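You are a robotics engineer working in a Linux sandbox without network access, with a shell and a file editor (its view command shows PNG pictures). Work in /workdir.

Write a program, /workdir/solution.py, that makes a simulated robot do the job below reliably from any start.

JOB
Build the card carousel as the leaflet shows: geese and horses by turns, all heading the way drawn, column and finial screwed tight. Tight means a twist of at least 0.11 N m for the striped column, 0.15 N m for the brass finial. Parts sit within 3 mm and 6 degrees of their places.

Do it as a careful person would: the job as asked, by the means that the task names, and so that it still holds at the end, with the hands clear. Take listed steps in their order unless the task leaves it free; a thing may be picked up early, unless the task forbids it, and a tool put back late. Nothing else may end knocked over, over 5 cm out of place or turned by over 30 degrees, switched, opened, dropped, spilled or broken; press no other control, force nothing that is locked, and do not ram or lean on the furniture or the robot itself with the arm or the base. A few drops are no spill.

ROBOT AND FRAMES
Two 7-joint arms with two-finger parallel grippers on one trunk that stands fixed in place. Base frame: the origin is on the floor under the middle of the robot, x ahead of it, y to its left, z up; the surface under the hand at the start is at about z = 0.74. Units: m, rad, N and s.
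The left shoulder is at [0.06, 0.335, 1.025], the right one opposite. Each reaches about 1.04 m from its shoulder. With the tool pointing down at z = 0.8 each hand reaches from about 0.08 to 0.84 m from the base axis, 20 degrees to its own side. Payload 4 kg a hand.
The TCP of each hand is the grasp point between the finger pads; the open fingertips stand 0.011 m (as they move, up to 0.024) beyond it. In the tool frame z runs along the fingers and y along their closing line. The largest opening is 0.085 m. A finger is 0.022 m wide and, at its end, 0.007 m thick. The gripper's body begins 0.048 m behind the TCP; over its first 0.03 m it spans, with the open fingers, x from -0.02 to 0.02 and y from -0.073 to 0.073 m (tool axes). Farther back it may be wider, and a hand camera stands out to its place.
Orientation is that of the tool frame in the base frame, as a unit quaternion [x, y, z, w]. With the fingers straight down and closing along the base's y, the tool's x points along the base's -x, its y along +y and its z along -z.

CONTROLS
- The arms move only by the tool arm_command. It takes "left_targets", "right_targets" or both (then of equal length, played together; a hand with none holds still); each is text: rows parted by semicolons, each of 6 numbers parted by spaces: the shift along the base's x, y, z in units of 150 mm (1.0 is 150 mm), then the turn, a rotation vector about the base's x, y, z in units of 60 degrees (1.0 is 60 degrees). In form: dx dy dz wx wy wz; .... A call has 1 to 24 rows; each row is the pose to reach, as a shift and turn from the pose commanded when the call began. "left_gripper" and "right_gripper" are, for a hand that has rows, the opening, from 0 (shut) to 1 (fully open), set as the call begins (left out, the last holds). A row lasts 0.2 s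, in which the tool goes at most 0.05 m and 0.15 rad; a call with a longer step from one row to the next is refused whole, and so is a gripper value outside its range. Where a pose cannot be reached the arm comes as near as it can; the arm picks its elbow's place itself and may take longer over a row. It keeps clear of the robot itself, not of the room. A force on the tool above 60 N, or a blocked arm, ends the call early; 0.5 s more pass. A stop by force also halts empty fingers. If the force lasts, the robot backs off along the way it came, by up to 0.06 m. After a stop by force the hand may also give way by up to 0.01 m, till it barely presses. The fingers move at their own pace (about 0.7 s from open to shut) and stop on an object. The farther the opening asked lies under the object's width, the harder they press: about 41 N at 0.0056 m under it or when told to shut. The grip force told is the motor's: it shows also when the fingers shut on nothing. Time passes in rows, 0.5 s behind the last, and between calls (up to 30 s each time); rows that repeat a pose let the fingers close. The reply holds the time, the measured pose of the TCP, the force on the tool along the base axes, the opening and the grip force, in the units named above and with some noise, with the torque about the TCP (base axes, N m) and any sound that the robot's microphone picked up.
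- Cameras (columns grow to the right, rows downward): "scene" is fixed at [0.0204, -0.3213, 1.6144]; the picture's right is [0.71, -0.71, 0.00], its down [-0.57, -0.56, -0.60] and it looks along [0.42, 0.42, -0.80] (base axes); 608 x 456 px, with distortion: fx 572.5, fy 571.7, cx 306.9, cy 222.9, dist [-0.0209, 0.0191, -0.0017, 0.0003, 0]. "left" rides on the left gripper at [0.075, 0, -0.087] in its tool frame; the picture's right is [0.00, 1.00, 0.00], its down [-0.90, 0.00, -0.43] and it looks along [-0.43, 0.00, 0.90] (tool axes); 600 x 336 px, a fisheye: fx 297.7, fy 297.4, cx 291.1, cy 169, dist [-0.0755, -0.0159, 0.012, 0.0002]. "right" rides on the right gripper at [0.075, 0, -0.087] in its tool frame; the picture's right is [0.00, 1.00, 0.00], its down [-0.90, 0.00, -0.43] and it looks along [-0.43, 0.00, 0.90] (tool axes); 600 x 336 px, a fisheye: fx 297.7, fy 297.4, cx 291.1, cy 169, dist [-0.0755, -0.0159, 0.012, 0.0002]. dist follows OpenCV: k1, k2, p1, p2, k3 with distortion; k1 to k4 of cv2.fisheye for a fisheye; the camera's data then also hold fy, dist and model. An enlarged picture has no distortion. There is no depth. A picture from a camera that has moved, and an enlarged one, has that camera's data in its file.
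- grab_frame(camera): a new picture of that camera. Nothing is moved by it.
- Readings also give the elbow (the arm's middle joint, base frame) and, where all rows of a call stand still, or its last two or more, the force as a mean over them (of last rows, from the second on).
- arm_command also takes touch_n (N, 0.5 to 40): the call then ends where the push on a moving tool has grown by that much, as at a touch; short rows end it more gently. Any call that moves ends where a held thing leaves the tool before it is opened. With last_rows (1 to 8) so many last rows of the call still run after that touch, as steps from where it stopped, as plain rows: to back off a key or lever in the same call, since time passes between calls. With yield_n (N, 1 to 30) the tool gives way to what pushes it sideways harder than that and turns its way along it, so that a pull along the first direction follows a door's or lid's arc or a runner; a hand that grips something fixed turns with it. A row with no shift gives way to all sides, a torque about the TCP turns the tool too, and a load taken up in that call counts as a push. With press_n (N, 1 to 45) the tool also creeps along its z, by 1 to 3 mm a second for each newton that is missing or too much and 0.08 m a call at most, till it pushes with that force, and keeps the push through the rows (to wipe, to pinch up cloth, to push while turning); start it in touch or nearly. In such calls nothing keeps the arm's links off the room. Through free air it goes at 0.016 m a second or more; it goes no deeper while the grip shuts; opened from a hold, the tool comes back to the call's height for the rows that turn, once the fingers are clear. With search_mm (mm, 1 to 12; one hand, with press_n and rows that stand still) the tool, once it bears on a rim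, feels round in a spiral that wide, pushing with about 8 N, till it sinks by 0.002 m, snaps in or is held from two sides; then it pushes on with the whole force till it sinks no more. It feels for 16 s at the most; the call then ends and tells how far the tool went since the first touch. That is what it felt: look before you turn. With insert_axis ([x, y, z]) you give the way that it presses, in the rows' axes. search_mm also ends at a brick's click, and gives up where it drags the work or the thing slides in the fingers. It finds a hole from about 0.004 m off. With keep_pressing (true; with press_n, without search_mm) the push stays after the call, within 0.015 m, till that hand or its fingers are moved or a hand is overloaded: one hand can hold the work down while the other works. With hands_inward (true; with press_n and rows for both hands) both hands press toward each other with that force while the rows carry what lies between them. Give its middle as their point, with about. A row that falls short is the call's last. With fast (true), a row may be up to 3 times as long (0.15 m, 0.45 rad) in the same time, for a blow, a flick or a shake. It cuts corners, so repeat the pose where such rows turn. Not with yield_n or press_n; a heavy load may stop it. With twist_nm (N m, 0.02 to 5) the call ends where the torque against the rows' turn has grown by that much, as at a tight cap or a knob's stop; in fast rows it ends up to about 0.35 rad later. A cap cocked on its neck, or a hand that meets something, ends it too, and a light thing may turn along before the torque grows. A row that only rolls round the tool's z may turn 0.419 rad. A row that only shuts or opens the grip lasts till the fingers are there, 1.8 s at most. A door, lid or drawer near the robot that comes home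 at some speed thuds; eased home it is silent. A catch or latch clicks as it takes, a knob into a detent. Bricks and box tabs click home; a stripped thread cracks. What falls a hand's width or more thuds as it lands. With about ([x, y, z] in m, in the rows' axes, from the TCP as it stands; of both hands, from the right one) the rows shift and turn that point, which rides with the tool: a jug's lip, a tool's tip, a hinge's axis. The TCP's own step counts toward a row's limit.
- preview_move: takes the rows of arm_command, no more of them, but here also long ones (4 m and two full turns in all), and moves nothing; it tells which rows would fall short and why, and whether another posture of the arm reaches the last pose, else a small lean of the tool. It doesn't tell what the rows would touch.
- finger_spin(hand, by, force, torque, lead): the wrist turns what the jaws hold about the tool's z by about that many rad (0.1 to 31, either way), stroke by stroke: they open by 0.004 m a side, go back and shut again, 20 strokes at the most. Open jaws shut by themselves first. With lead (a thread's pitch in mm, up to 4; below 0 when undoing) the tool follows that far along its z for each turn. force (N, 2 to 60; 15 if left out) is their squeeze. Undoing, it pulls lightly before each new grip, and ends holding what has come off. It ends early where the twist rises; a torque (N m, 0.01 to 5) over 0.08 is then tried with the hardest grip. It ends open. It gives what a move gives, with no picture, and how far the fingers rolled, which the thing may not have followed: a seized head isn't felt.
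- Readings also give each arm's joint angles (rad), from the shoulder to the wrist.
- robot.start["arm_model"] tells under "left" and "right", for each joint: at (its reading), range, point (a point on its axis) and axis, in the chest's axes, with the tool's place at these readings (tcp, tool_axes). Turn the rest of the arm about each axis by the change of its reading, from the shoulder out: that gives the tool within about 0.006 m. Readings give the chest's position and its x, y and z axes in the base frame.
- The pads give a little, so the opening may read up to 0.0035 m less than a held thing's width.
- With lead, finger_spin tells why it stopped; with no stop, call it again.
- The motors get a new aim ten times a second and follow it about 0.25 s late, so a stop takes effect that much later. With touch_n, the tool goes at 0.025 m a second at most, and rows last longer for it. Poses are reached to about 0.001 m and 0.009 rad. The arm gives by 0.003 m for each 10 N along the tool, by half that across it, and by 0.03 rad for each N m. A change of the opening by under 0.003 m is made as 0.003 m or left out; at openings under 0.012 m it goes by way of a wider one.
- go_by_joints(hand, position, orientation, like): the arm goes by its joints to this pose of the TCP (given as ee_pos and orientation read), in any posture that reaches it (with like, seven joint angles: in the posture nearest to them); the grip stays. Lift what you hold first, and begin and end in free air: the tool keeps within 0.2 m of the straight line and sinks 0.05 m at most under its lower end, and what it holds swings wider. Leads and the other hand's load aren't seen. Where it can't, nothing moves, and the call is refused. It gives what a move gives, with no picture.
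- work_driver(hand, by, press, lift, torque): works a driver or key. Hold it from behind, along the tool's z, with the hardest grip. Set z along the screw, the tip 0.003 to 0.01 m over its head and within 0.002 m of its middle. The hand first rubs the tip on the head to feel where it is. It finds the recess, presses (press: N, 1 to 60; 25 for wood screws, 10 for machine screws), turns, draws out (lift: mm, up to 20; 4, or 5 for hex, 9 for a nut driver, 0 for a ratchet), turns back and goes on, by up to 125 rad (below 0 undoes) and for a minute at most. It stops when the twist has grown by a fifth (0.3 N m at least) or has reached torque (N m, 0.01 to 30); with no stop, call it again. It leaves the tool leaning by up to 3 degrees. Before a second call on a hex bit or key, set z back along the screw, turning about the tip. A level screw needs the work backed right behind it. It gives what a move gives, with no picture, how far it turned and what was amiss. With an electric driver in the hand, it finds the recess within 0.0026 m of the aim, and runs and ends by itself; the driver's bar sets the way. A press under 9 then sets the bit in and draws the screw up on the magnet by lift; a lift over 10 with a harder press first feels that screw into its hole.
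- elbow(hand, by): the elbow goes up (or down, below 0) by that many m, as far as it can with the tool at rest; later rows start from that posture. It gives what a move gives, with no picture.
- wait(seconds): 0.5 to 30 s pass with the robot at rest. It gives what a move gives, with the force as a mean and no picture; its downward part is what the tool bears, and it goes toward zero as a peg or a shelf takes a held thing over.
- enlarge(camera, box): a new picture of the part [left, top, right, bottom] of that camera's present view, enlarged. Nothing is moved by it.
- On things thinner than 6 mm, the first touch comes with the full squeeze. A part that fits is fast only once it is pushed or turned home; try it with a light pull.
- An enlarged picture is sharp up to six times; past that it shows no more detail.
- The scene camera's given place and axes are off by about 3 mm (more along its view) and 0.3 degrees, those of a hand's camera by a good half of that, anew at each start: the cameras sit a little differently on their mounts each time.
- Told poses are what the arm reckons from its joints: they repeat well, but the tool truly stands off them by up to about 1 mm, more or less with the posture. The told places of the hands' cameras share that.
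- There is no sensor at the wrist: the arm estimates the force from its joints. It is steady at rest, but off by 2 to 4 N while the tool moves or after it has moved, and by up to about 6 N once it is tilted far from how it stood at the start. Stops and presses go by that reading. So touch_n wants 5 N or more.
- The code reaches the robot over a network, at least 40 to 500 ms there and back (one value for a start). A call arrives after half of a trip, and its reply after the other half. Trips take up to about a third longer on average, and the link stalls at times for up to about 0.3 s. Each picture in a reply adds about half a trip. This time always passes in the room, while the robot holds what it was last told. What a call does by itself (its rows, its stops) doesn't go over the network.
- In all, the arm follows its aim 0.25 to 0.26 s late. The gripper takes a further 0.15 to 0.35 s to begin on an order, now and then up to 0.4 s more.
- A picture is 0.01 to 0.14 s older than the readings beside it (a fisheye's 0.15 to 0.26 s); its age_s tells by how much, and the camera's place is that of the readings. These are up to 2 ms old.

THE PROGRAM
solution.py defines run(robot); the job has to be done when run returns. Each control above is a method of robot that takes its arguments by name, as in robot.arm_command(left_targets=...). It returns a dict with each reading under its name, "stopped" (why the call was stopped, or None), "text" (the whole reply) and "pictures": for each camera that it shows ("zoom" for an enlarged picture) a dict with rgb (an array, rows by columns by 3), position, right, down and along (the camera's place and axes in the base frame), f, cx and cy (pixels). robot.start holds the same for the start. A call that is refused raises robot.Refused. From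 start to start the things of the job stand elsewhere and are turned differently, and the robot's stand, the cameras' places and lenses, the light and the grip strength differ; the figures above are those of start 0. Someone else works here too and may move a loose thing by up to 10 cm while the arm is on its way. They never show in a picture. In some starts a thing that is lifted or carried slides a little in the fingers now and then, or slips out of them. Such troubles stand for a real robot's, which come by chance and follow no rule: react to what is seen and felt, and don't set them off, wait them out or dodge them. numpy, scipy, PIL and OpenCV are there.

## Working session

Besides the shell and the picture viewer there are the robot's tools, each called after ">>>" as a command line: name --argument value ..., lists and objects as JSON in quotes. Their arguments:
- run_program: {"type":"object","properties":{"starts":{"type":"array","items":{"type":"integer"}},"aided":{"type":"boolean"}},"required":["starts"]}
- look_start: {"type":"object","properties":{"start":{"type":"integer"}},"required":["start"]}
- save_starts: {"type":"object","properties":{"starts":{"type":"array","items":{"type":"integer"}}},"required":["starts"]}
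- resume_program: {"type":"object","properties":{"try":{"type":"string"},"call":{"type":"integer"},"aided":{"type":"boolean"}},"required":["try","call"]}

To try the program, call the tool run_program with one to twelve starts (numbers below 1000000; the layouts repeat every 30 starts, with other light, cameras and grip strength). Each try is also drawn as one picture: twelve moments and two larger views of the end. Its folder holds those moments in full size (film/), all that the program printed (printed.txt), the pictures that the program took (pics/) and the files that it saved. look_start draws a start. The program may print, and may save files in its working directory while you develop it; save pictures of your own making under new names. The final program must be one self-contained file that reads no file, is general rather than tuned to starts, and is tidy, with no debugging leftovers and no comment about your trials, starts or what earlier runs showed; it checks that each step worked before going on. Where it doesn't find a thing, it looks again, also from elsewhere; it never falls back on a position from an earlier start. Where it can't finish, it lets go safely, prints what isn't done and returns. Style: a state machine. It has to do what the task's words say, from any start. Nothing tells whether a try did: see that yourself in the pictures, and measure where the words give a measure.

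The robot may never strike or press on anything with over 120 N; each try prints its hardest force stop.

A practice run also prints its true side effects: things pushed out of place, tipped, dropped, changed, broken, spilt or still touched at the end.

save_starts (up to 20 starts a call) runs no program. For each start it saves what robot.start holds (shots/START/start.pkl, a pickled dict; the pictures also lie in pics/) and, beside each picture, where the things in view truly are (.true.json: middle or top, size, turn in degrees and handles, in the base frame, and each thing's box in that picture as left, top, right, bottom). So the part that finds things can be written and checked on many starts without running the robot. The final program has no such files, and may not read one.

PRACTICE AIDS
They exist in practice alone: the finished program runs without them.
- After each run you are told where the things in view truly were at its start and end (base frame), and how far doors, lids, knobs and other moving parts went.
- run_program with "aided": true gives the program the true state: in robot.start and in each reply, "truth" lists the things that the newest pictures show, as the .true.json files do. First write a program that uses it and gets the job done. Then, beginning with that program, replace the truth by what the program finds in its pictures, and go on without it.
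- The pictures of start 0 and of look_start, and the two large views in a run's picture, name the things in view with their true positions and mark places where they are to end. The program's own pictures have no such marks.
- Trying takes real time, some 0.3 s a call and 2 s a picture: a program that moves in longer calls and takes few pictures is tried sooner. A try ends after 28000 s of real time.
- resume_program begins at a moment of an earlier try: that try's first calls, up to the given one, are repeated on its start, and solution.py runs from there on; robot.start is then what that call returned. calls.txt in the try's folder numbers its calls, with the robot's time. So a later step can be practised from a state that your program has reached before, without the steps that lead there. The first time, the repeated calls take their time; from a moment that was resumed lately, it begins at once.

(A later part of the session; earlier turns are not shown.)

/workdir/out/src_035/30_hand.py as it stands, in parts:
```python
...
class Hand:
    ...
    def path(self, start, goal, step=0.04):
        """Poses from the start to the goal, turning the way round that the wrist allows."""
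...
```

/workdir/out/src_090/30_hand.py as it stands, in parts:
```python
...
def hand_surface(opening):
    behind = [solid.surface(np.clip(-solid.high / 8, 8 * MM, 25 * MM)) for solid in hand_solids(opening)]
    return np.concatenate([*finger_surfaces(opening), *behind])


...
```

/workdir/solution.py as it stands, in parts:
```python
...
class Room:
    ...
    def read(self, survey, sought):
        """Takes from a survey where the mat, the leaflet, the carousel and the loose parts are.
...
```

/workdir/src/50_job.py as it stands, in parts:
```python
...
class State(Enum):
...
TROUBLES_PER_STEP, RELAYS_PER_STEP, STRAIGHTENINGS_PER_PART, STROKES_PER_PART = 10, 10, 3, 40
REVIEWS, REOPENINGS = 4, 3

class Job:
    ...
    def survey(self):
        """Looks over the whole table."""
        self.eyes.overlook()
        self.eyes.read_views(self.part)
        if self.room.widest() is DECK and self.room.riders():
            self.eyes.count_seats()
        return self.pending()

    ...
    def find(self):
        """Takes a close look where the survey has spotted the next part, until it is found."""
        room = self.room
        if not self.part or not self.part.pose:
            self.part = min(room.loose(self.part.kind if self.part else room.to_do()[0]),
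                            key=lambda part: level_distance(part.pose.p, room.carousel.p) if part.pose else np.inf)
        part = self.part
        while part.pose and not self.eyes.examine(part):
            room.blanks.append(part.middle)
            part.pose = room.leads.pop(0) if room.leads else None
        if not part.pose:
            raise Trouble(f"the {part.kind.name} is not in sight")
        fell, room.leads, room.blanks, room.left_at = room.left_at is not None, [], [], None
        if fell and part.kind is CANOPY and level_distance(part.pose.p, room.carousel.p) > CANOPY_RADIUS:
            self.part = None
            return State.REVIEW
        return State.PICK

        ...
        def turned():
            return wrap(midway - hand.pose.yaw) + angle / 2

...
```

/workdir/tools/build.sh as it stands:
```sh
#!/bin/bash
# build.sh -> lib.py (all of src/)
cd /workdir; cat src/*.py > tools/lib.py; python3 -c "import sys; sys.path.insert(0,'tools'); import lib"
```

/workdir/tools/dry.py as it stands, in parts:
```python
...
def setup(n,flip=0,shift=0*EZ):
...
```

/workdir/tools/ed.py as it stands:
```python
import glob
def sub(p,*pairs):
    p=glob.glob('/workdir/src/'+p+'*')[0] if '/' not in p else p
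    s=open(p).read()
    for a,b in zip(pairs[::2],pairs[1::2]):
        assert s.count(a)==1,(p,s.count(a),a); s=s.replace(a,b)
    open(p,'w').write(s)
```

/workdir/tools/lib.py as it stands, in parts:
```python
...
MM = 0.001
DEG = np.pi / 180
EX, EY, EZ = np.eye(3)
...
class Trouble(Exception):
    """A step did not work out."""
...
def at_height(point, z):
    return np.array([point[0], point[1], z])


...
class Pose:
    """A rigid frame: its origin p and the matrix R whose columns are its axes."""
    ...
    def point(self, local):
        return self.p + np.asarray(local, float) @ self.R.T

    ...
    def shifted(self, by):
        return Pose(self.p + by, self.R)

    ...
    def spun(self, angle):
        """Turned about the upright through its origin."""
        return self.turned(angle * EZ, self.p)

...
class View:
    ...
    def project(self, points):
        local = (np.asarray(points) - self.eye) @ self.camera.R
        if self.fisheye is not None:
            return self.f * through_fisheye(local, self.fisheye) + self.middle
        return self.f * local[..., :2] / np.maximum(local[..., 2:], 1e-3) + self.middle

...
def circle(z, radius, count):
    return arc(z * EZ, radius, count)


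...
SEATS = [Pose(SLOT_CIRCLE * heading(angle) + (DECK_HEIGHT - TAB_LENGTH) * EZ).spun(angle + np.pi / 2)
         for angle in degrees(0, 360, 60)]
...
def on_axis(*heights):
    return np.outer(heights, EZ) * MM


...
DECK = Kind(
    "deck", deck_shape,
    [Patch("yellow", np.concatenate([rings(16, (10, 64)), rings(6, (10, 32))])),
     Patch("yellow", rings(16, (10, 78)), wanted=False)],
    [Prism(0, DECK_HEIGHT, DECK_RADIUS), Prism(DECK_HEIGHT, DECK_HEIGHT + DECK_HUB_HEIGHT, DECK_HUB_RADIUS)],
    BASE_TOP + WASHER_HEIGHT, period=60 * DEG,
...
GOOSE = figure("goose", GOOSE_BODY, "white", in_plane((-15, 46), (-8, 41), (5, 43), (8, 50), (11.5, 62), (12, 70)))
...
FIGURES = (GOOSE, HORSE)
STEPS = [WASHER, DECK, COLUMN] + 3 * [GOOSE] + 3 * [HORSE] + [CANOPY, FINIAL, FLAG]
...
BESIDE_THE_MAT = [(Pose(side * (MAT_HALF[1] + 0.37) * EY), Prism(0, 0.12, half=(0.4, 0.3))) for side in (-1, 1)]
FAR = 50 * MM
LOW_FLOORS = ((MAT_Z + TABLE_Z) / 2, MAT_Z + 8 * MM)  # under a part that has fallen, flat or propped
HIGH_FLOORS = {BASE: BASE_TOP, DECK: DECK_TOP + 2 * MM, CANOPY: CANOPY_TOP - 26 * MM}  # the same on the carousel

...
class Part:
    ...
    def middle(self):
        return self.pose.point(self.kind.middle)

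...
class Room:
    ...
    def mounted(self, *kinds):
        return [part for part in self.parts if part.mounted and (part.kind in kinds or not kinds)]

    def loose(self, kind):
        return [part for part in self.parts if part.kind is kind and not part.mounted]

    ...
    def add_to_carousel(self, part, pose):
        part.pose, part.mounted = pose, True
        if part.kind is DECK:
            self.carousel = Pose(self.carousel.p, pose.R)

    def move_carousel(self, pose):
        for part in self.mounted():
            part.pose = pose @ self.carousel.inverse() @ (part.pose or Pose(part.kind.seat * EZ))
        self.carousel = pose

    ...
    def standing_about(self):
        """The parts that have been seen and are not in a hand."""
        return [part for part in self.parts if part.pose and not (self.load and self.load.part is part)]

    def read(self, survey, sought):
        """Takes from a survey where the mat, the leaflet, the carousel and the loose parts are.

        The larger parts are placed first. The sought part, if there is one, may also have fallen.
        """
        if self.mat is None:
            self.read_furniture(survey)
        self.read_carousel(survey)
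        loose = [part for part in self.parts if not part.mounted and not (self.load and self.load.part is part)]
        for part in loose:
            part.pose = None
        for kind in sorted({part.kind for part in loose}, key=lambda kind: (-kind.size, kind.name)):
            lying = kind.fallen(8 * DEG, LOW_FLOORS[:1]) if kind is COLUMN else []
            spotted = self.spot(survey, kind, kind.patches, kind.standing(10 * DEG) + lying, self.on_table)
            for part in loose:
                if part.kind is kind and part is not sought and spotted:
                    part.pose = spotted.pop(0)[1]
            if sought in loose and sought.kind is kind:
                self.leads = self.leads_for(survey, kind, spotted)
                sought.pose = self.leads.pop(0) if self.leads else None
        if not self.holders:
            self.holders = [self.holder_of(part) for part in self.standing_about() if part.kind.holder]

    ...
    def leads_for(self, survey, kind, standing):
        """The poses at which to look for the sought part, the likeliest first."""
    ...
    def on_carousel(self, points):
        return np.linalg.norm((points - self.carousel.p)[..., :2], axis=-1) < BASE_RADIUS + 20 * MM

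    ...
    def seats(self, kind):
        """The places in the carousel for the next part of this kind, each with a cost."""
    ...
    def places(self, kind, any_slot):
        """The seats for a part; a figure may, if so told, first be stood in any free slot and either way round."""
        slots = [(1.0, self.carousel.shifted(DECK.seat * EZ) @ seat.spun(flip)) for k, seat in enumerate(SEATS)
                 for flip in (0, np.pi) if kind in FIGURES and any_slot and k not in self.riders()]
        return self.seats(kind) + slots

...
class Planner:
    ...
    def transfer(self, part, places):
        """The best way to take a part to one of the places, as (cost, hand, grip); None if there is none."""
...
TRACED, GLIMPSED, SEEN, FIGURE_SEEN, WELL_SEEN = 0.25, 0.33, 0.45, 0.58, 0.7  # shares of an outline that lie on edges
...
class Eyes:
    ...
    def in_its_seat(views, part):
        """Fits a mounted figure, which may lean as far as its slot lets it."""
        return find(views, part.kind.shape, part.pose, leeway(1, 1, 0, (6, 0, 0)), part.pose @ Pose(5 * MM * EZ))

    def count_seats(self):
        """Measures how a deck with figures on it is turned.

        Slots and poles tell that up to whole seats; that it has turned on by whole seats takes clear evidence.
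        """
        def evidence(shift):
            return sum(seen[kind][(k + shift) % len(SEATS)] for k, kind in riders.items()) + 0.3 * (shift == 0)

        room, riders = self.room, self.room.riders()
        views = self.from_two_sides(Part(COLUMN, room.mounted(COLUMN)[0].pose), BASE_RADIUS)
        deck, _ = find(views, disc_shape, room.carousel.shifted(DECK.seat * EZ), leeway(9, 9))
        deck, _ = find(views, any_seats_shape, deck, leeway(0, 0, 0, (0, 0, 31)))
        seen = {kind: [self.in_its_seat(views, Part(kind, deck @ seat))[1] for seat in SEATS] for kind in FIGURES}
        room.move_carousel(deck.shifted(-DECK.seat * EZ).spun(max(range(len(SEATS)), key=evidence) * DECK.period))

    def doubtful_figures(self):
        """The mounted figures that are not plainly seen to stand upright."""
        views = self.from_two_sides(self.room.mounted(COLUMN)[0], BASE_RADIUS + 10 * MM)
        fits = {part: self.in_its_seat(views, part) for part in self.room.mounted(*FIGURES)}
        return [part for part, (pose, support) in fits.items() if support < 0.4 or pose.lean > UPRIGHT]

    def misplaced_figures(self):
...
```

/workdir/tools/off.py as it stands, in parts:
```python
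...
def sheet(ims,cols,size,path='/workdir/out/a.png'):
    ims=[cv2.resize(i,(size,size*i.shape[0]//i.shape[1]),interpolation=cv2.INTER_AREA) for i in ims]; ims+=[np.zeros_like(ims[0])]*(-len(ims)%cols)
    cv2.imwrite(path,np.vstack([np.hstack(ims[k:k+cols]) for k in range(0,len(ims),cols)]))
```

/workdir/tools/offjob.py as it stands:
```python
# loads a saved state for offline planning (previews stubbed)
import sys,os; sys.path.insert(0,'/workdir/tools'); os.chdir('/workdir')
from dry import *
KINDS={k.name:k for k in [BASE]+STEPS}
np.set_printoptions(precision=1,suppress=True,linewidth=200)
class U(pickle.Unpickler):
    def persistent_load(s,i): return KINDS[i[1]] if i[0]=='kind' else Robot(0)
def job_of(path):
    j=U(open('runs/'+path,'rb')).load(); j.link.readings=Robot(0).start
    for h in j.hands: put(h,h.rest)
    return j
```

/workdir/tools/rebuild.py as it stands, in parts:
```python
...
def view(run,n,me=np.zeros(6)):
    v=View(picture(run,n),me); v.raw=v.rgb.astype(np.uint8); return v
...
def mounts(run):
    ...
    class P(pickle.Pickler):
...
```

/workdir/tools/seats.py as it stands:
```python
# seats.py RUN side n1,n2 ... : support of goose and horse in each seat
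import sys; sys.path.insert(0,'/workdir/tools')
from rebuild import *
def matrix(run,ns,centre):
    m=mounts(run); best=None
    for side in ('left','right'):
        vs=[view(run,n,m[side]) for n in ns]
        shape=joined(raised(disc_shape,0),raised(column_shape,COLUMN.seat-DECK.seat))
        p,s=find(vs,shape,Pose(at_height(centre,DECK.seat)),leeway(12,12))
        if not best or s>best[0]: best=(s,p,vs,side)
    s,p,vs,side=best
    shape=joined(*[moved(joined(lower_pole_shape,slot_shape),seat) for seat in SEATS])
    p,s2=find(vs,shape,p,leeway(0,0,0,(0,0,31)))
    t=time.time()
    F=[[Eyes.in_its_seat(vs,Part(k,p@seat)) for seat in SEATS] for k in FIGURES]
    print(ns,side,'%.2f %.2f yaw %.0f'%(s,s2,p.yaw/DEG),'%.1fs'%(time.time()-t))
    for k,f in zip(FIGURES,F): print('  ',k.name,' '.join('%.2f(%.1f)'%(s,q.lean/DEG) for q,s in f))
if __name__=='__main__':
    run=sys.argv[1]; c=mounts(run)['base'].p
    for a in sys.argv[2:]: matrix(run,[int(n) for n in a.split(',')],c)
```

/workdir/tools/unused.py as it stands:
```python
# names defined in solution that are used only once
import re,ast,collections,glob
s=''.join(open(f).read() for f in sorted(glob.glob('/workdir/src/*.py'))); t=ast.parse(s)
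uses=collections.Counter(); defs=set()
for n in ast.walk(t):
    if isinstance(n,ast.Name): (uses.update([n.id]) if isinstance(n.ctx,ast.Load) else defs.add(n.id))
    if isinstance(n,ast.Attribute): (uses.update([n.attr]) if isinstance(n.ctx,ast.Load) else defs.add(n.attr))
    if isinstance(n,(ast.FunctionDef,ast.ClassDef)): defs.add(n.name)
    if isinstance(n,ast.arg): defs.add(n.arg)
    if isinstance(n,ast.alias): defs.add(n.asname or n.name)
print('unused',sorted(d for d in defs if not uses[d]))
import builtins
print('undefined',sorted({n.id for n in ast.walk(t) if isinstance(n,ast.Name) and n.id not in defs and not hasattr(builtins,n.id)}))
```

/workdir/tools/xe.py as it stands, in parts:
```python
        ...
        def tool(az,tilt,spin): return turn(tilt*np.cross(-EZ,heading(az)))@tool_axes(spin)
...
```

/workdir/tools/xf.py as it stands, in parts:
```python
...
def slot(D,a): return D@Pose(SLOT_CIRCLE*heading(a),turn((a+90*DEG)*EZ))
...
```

View /workdir/out/a.png

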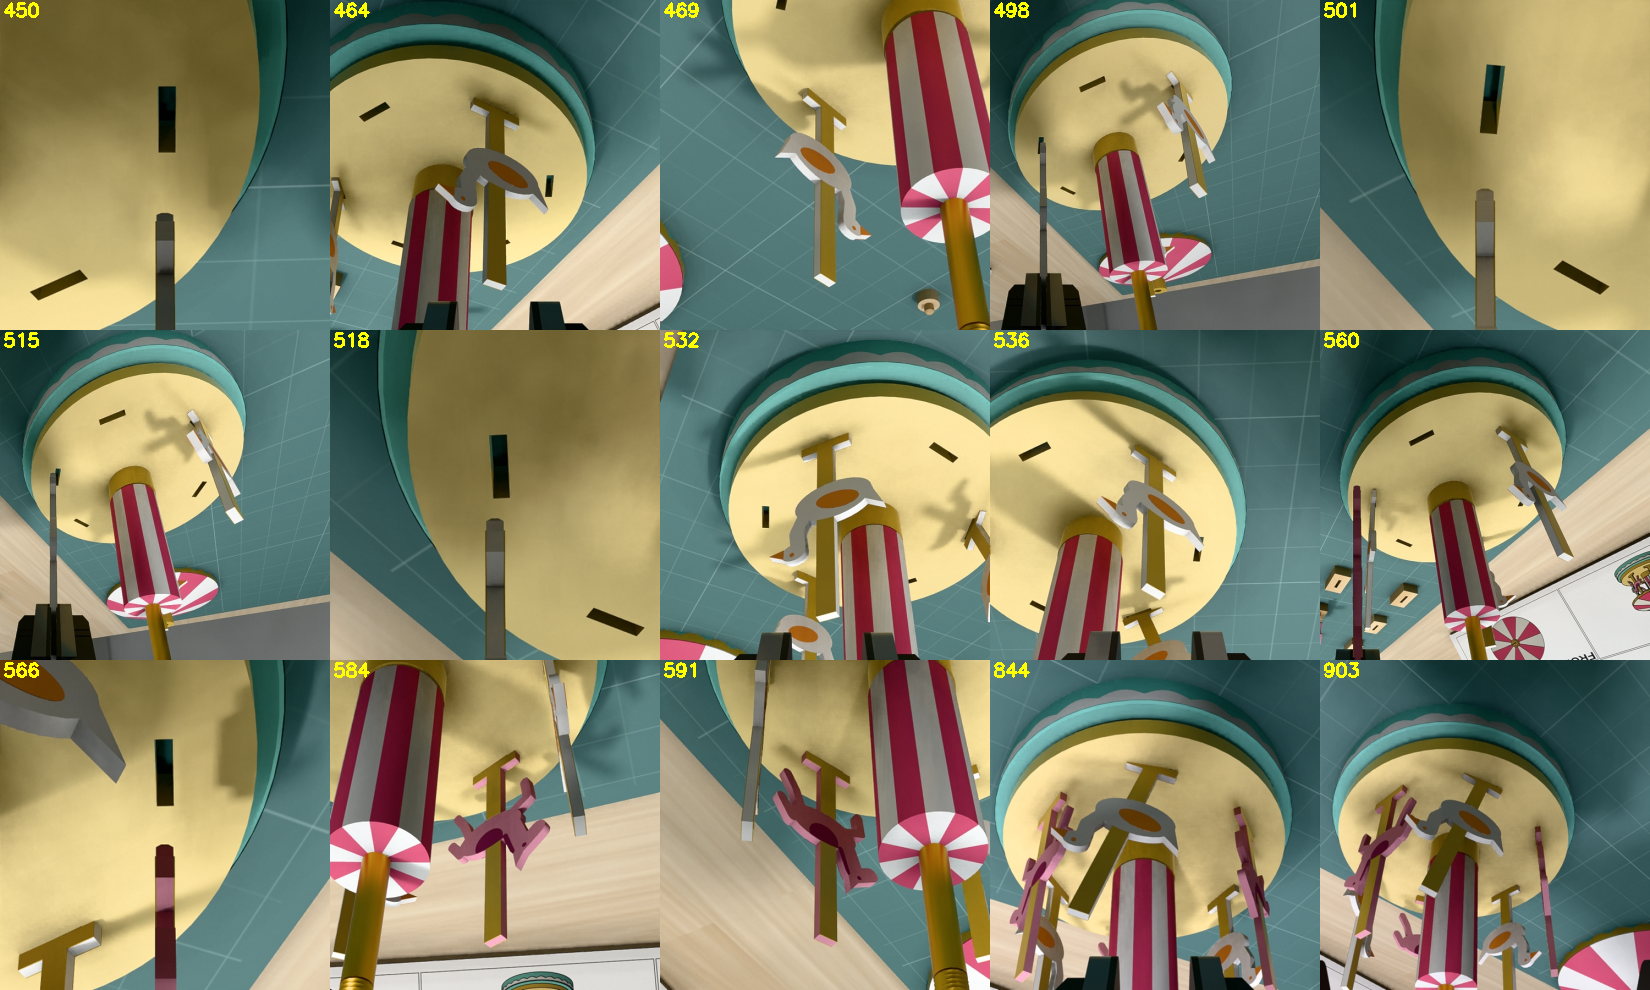

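```bash
cd /workdir && cat > /tmp/e.py <<'E'
import sys; sys.path.insert(0,'tools')
from ed import sub
sub('35_room','''    def move_carousel(self, pose):
        for part in self.mounted():
''','''    def perched(self):
        """The figures that have been stood in some slot on the way to their seats."""
        return [part for part in self.standing_about() if part.kind in FIGURES and not (part.mounted or part.lying)
                and self.on_carousel(part.pose.p) and abs(part.pose.p[2] - part.kind.seat) < 4 * MM]

    def move_carousel(self, pose):
        for part in self.mounted() + self.perched():
''','''                self.leads = self.leads_for(survey, kind, spotted)
''','''                self.leads = self.leads_for(survey, kind, spotted)[:LEADS_PER_SURVEY]
''','''FAR = 50 * MM
''','''FAR = 50 * MM
LEADS_PER_SURVEY = 7
''')
sub('45_eyes','''    def count_seats(self):
        """Measures how a deck with figures on it is turned.
''','''    def count_seats(self, sought):
        """Measures how a deck with figures on it is turned, and sees whether the sought part stands in a free slot.
''','''        room.move_carousel(deck.shifted(-DECK.seat * EZ).spun(max(range(len(SEATS)), key=evidence) * DECK.period))
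''','''        room.move_carousel(deck.shifted(-DECK.seat * EZ).spun(max(range(len(SEATS)), key=evidence) * DECK.period))
        if sought and sought.kind in FIGURES and not (sought.mounted or room.load):
            fits = [self.in_its_seat(views, Part(sought.kind, slot)) for _, slot in room.places(sought.kind, True)]
            pose, support = max(fits, key=lambda found: found[1])
            if support > SEEN:
                room.leads = [sought.pose] + room.leads if sought.pose else []
                sought.pose = pose
''')
sub('50_job','self.eyes.count_seats()','self.eyes.count_seats(self.part)',
'''        if not part.pose:
            raise Trouble(f"the {part.kind.name} is not in sight")
''','''        if not part.pose and len(room.blanks) >= BLANKS_PER_SEARCH:
            return State.FINISH
        if not part.pose:
            raise Trouble(f"the {part.kind.name} is not in sight")
''','REVIEWS, REOPENINGS = 4, 3','REVIEWS, REOPENINGS, BLANKS_PER_SEARCH = 4, 3, 4 * LEADS_PER_SURVEY')
E
python /tmp/e.py; awk 'length>120' src/*.py; bash tools/build.sh; grep -n "__len__\|__bool__" src/*.py
cat > /tmp/t1.py <<'E'
import sys; sys.path.insert(0,'/workdir/tools')
from rebuild import *
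from offjob import setup
run='090_start163'; m=mounts(run); j=setup(13); room=j.room
for kind in STEPS[:5]:
    part=room.loose(kind)[0]; room.add_to_carousel(part,room.seats(kind)[0][1]); part.checked=True
room.move_carousel(Pose([.467,-.118,0]).spun(20*DEG)); j.part=room.loose(GOOSE)[0]
vs=[view(run,n,m['right']) for n in (688,692)]
j.eyes.from_two_sides=lambda *a: vs
j.eyes.count_seats(j.part); print('riders',[p.middle.round(3).tolist() for p in room.mounted(GOOSE)],'sought',j.part.middle.round(3).tolist(),j.part.pose.yaw/DEG,len(room.leads),len(room.perched()))
room.move_carousel(room.carousel.spun(.5)); print(j.part.middle.round(3).tolist()); room.move_carousel(room.carousel.spun(-.5))
print(j.planner.transfer(j.part,room.places(GOOSE,False)) is not None)
E
cat > /tmp/t2.py <<'E'
import sys; sys.path.insert(0,'/workdir/tools')
from rebuild import *
run='090_start165'; m=mounts(run)
for n in (450,501,566,605,680,697,793,809):
    v=view(run,n); print(n,(v.tool.p*1000).round(),(v.eye*1000).round(),v.tool.R[:,2].round(2).tolist())
print(m['base'].p*1000)
import seats
seats.matrix(run,[660,665],m['base'].p); seats.matrix(run,[692],m['base'].p)
E
(timeout 70 python /tmp/t1.py > /tmp/a.txt 2>&1 & timeout 70 python /tmp/t2.py > /tmp/b.txt 2>&1; wait); tail /tmp/a.txt; tail -20 /tmp/b.txt
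```

```text
riders [[0.518, -0.113, 0.824], [0.436, -0.075, 0.824]] sought [0.446, -0.162, 0.824] -204.37832451059836 1 1
[0.47, -0.166, 0.824]
True
450 [501.  30. 910.] [389.  31. 940.] [0.57, -0.01, -0.82]
501 [549. -51. 910.] [ 497. -150.  938.] [0.27, 0.51, -0.82]
566 [550.   2. 910.] [505. 104. 938.] [0.24, -0.53, -0.82]
605 [ 488. -251.  902.] [ 484. -139.  931.] [0.02, -0.57, -0.82]
680 [ 489. -324.  903.] [ 486. -213.  932.] [0.02, -0.57, -0.82]
697 [494. -72. 910.] [383. -61. 939.] [0.57, -0.06, -0.82]
793 [ 487. -250.  904.] [ 482. -139.  932.] [0.03, -0.58, -0.82]
809 [463.  12. 910.] [528. 103. 940.] [-0.33, -0.46, -0.82]
[504.5 -23.6 749.1]
[660, 665] right 0.63 0.39 yaw 24 6.4s
   goose 0.75(0.0) 0.58(3.2) 0.16(7.6) 0.32(3.0) 0.16(6.9) 0.72(0.0)
   horse 0.85(0.0) 0.42(3.2) 0.13(7.2) 0.36(3.5) 0.15(6.8) 0.54(0.1)
[692] right 0.60 0.36 yaw 25 3.1s
   goose 0.77(0.0) 0.94(3.4) 0.23(0.8) 0.24(5.0) 0.17(3.3) 0.37(0.5)
   horse 0.92(0.0) 0.92(3.4) 0.20(0.7) 0.22(5.0) 0.14(0.3) 0.34(2.6)
```

```bash
cd /workdir && python - <<'E'
import sys; sys.path.insert(0,'tools')
from rebuild import *
run='090_start165'; m=mounts(run); c=m['base'].p
ims=[]
for n in [394,413,418,447,463,498,515,531,560,583,660,665]:
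    v=view(run,n,m['right']); p=Pose(at_height(c,DECK.seat)).spun((-150 if n<570 else -156)*DEG)@SEATS[0]
    im=v.raw[...,::-1].copy()
    for u in v.project(p.point(on_axis(10,101))): cv2.circle(im,tuple(int(x) for x in u),5,(255,0,255),2)
    im=cv2.resize(im,(400,400),interpolation=cv2.INTER_AREA); cv2.putText(im,str(n),(3,16),0,.6,(0,255,255),2); ims.append(im)
sheet(ims,4,400)
E
```

```text
(no output)
```

View /workdir/out/a.png

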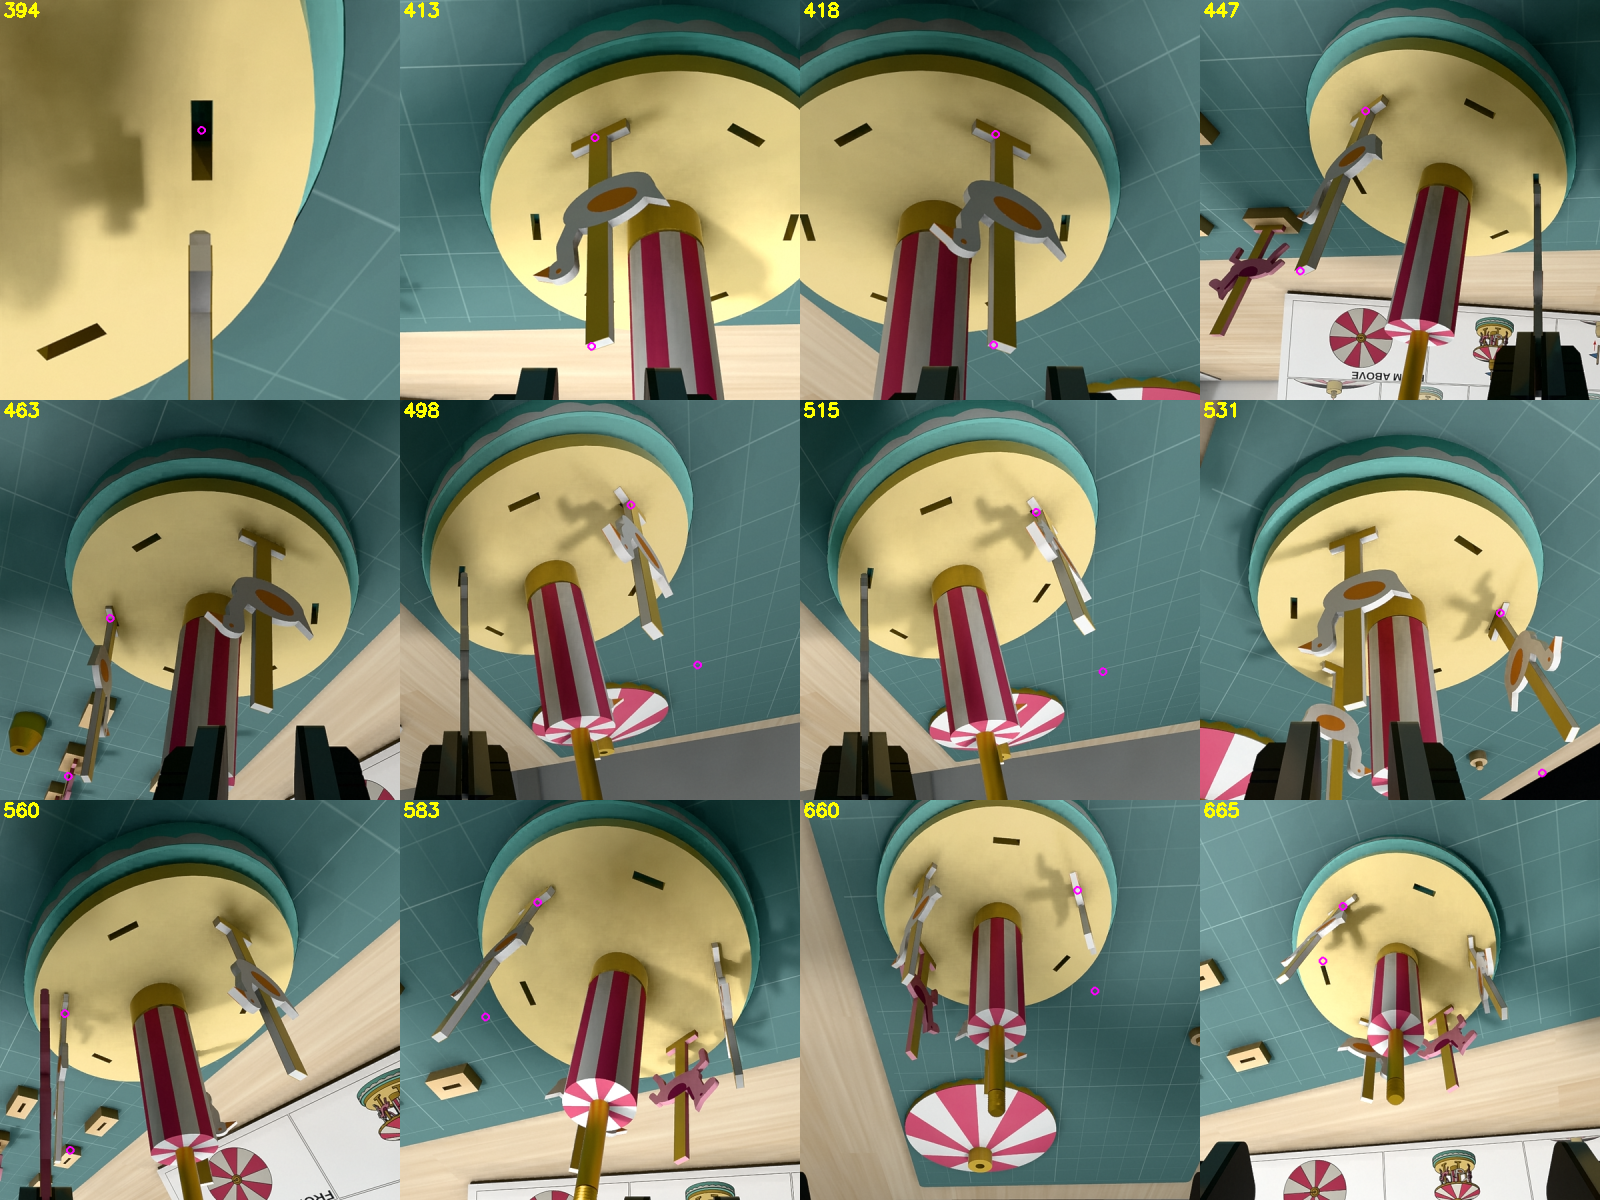

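```bash
cd /workdir && python - <<'E'
import sys; sys.path.insert(0,'tools')
from rebuild import *
run='090_start165'; m=mounts(run); c=m['base'].p
g=Pose(at_height(c,DECK.seat)).spun(-148*DEG)@SEATS[0]; G=g.point(GOOSE.surface)
for n in [447,450,463,464,469,474,479,486,498,501]:
    v=view(run,n); P=v.tool.point(hand_surface(.017)); d=np.linalg.norm(P[:,None]-G[None],axis=2)
    print(n,(v.tool.p*1000).round(),(v.eye*1000).round(),v.tool.R[:,2].round(2).tolist(),'gap %.0f'%(d.min()*1000),(hand_surface(.017)[d.min(1).argmin()]*1000).round())
ims=[cv2.resize(cv2.imread(f),(500,500) if 'zoom' in f else (893,500))[:,:500] if 'zoom' in f else cv2.resize(cv2.imread(f),(893,500))[:,150:650] for f in ['runs/%s/pics/%s.png'%(run,k) for k in ('451_right','455_right','463_zoom','464_zoom')]]
sheet(ims,4,400)
E
grep -n "def hand_surface" -B22 -A8 src/30_hand.py | head -50
```

```text
447 [474.  32. 913.] [362.  33. 942.] [0.57, -0.01, -0.82] gap 63 [ 14. -31. -11.]
450 [501.  30. 910.] [389.  31. 940.] [0.57, -0.01, -0.82] gap 63 [ 15. -35. -18.]
463 [485.  62. 931.] [433. 154. 978.] [0.21, -0.37, -0.9] gap 95 [-11. -16.  24.]
464 [485.  62. 931.] [433. 154. 978.] [0.21, -0.37, -0.9] gap 96 [-11. -16.  24.]
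469 [553. -20. 968.] [ 628.  -94. 1015.] [-0.3, 0.3, -0.91] gap 105 [ 6. 16. 24.]
474 [ 510. -291.  946.] [ 418. -239.  993.] [0.37, -0.22, -0.9] gap 196 [100.  16. -80.]
479 [ 509. -363.  945.] [ 418. -416.  992.] [0.37, 0.22, -0.9] gap 283 [-11.  16.  24.]
486 [ 569. -323.  903.] [ 566. -211.  932.] [0.02, -0.57, -0.82] gap 158 [ 100.  -16. -103.]
498 [535. -73. 913.] [ 482. -171.  942.] [0.27, 0.5, -0.82] gap 58 [ 14.  31. -11.]
501 [549. -51. 910.] [ 497. -150.  938.] [0.27, 0.51, -0.82] gap 60 [ 15.  35. -18.]
4-
5-def finger_surfaces(opening):
6-    """Points on each of the two fingers, in the tool's axes."""
7-    heights = np.arange(0, 50, 7) * MM
8-    thickness = np.interp(heights, millimetres(0, 15, 22, 45), millimetres(7, 8, 15, 28))
9-    half_width = np.interp(heights, millimetres(25, 60), millimetres(11, 20))
10-    finger = np.array([(x * half, opening / 2 + y, fingertip_reach(opening) - height)
11-                       for height, thick, half in zip(heights, thickness, half_width)
12-                       for x in np.linspace(-1, 1, 5) for y in (0, thick)])
13-    return finger, finger * [1, -1, 1]
14-
15-
16-def hand_solids(opening):
17-    """A gripper behind its fingers, its camera and its wrist, in the tool's axes."""
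18-    links = [Prism(z, z, half=(15 * MM, shut + (73 * MM - shut) * opening / FULL_OPENING))
19-             for z, shut in millimetres((-37, 40), (-48, 50), (-62, 62), (-78, 62))]
20-    boxes = [Prism(low, high, half=half, x=x) for low, high, x, *half in millimetres(
21-        (-78, -37, 0, 20, 38), (-120, -80, -43, 13, 18), (-126, -80, 68, 32, 16), (-180, -140, 58, 25, 46))]
22-    return links + boxes + [Prism(-240 * MM, -78 * MM, 39 * MM), Prism(-360 * MM, -240 * MM, 60 * MM)]
23-
24-
25-@lru_cache(maxsize=64)
26:def hand_surface(opening):
27-    behind = [solid.surface(np.clip(-solid.high / 8, 8 * MM, 25 * MM)) for solid in hand_solids(opening)]
28-    return np.concatenate([*finger_surfaces(opening), *behind])
29-
30-
31-def lean_and_spin(pose):
32-    """A tool's axes as its yaw with the fingers down, and the level rotation vector that then leans it."""
33-    leaning = turn_onto(-EZ, pose.R[:, 2])
34-    return turn_vector(leaning), bearing(leaning.T @ pose.R[:, 1]) - np.pi / 2
```

View /workdir/out/a.png

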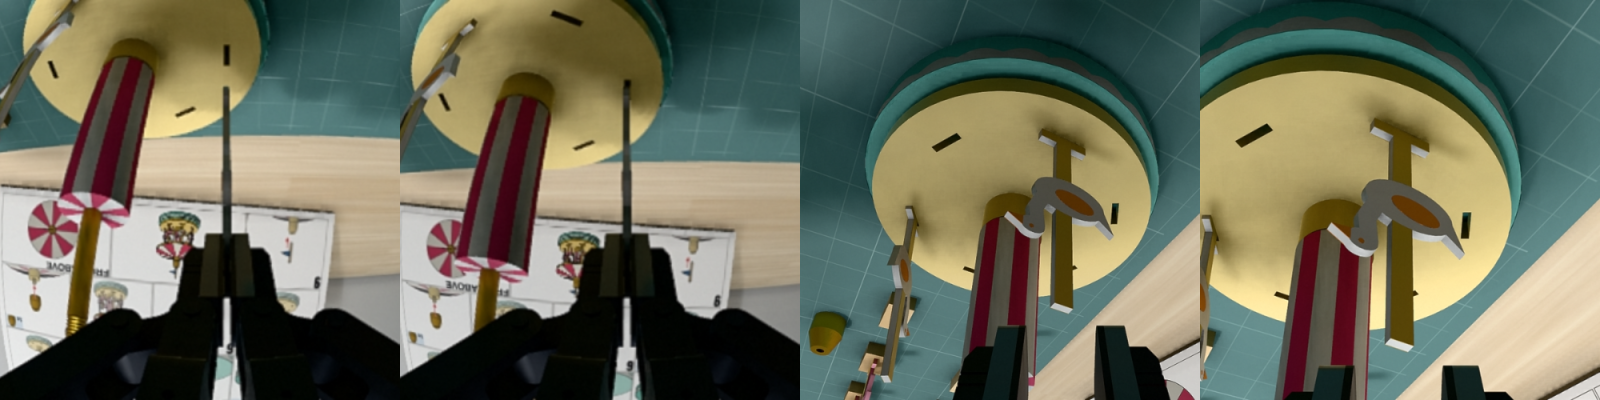

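```bash
cd /workdir && diff -r src out/src_090 | head -150; awk 'length>120' src/*.py; python tools/unused.py | head -30; wc -l src/*.py
```

```text
diff -r src/35_room.py out/src_090/35_room.py
32d31
< LEADS_PER_SURVEY = 7
131,135d129
<     def perched(self):
<         """The figures that have been stood in some slot on the way to their seats."""
<         return [part for part in self.standing_about() if part.kind in FIGURES and not (part.mounted or part.lying)
<                 and self.on_carousel(part.pose.p) and abs(part.pose.p[2] - part.kind.seat) < 4 * MM]
< 
137c131
<         for part in self.mounted() + self.perched():
---
>         for part in self.mounted():
183c177
<                 self.leads = self.leads_for(survey, kind, spotted)[:LEADS_PER_SURVEY]
---
>                 self.leads = self.leads_for(survey, kind, spotted)
diff -r src/45_eyes.py out/src_090/45_eyes.py
133,134c133,134
<     def count_seats(self, sought):
<         """Measures how a deck with figures on it is turned, and sees whether the sought part stands in a free slot.
---
>     def count_seats(self):
>         """Measures how a deck with figures on it is turned.
147,152d146
<         if sought and sought.kind in FIGURES and not (sought.mounted or room.load):
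<             fits = [self.in_its_seat(views, Part(sought.kind, slot)) for _, slot in room.places(sought.kind, True)]
<             pose, support = max(fits, key=lambda found: found[1])
<             if support > SEEN:
<                 room.leads = [sought.pose] + room.leads if sought.pose else []
<                 sought.pose = pose
diff -r src/50_job.py out/src_090/50_job.py
29c29
< REVIEWS, REOPENINGS, BLANKS_PER_SEARCH = 4, 3, 4 * LEADS_PER_SURVEY
---
> REVIEWS, REOPENINGS = 4, 3
87c87
<             self.eyes.count_seats(self.part)
---
>             self.eyes.count_seats()
108,109d107
<         if not part.pose and len(room.blanks) >= BLANKS_PER_SEARCH:
<             return State.FINISH
unused ['_', '__getitem__', '__init__', '__matmul__', '__post_init__', 'check', 'finish', 'look_over', 'mount', 'pick', 'relay', 'review', 'screw', 'turn_deck', 'unscrew']
undefined ['refusal', 'trouble']
   199 src/00_head.py
   266 src/10_vision.py
   130 src/15_survey.py
   133 src/20_shapes.py
   297 src/25_kinds.py
   246 src/30_hand.py
   316 src/35_room.py
   281 src/40_plan.py
   274 src/45_eyes.py
   467 src/50_job.py
  2609 total
```

```bash
cd /workdir && cat src/*.py > solution.py && rm -rf out/src_091 && cp -r src out/src_091 && python -c "import ast,sys; ast.parse(open('solution.py').read()); import solution; print('ok', hasattr(solution,'run'))" && grep -n "open(\|pickle\|imwrite\|\.save(" solution.py | head
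```

```text
ok True
```

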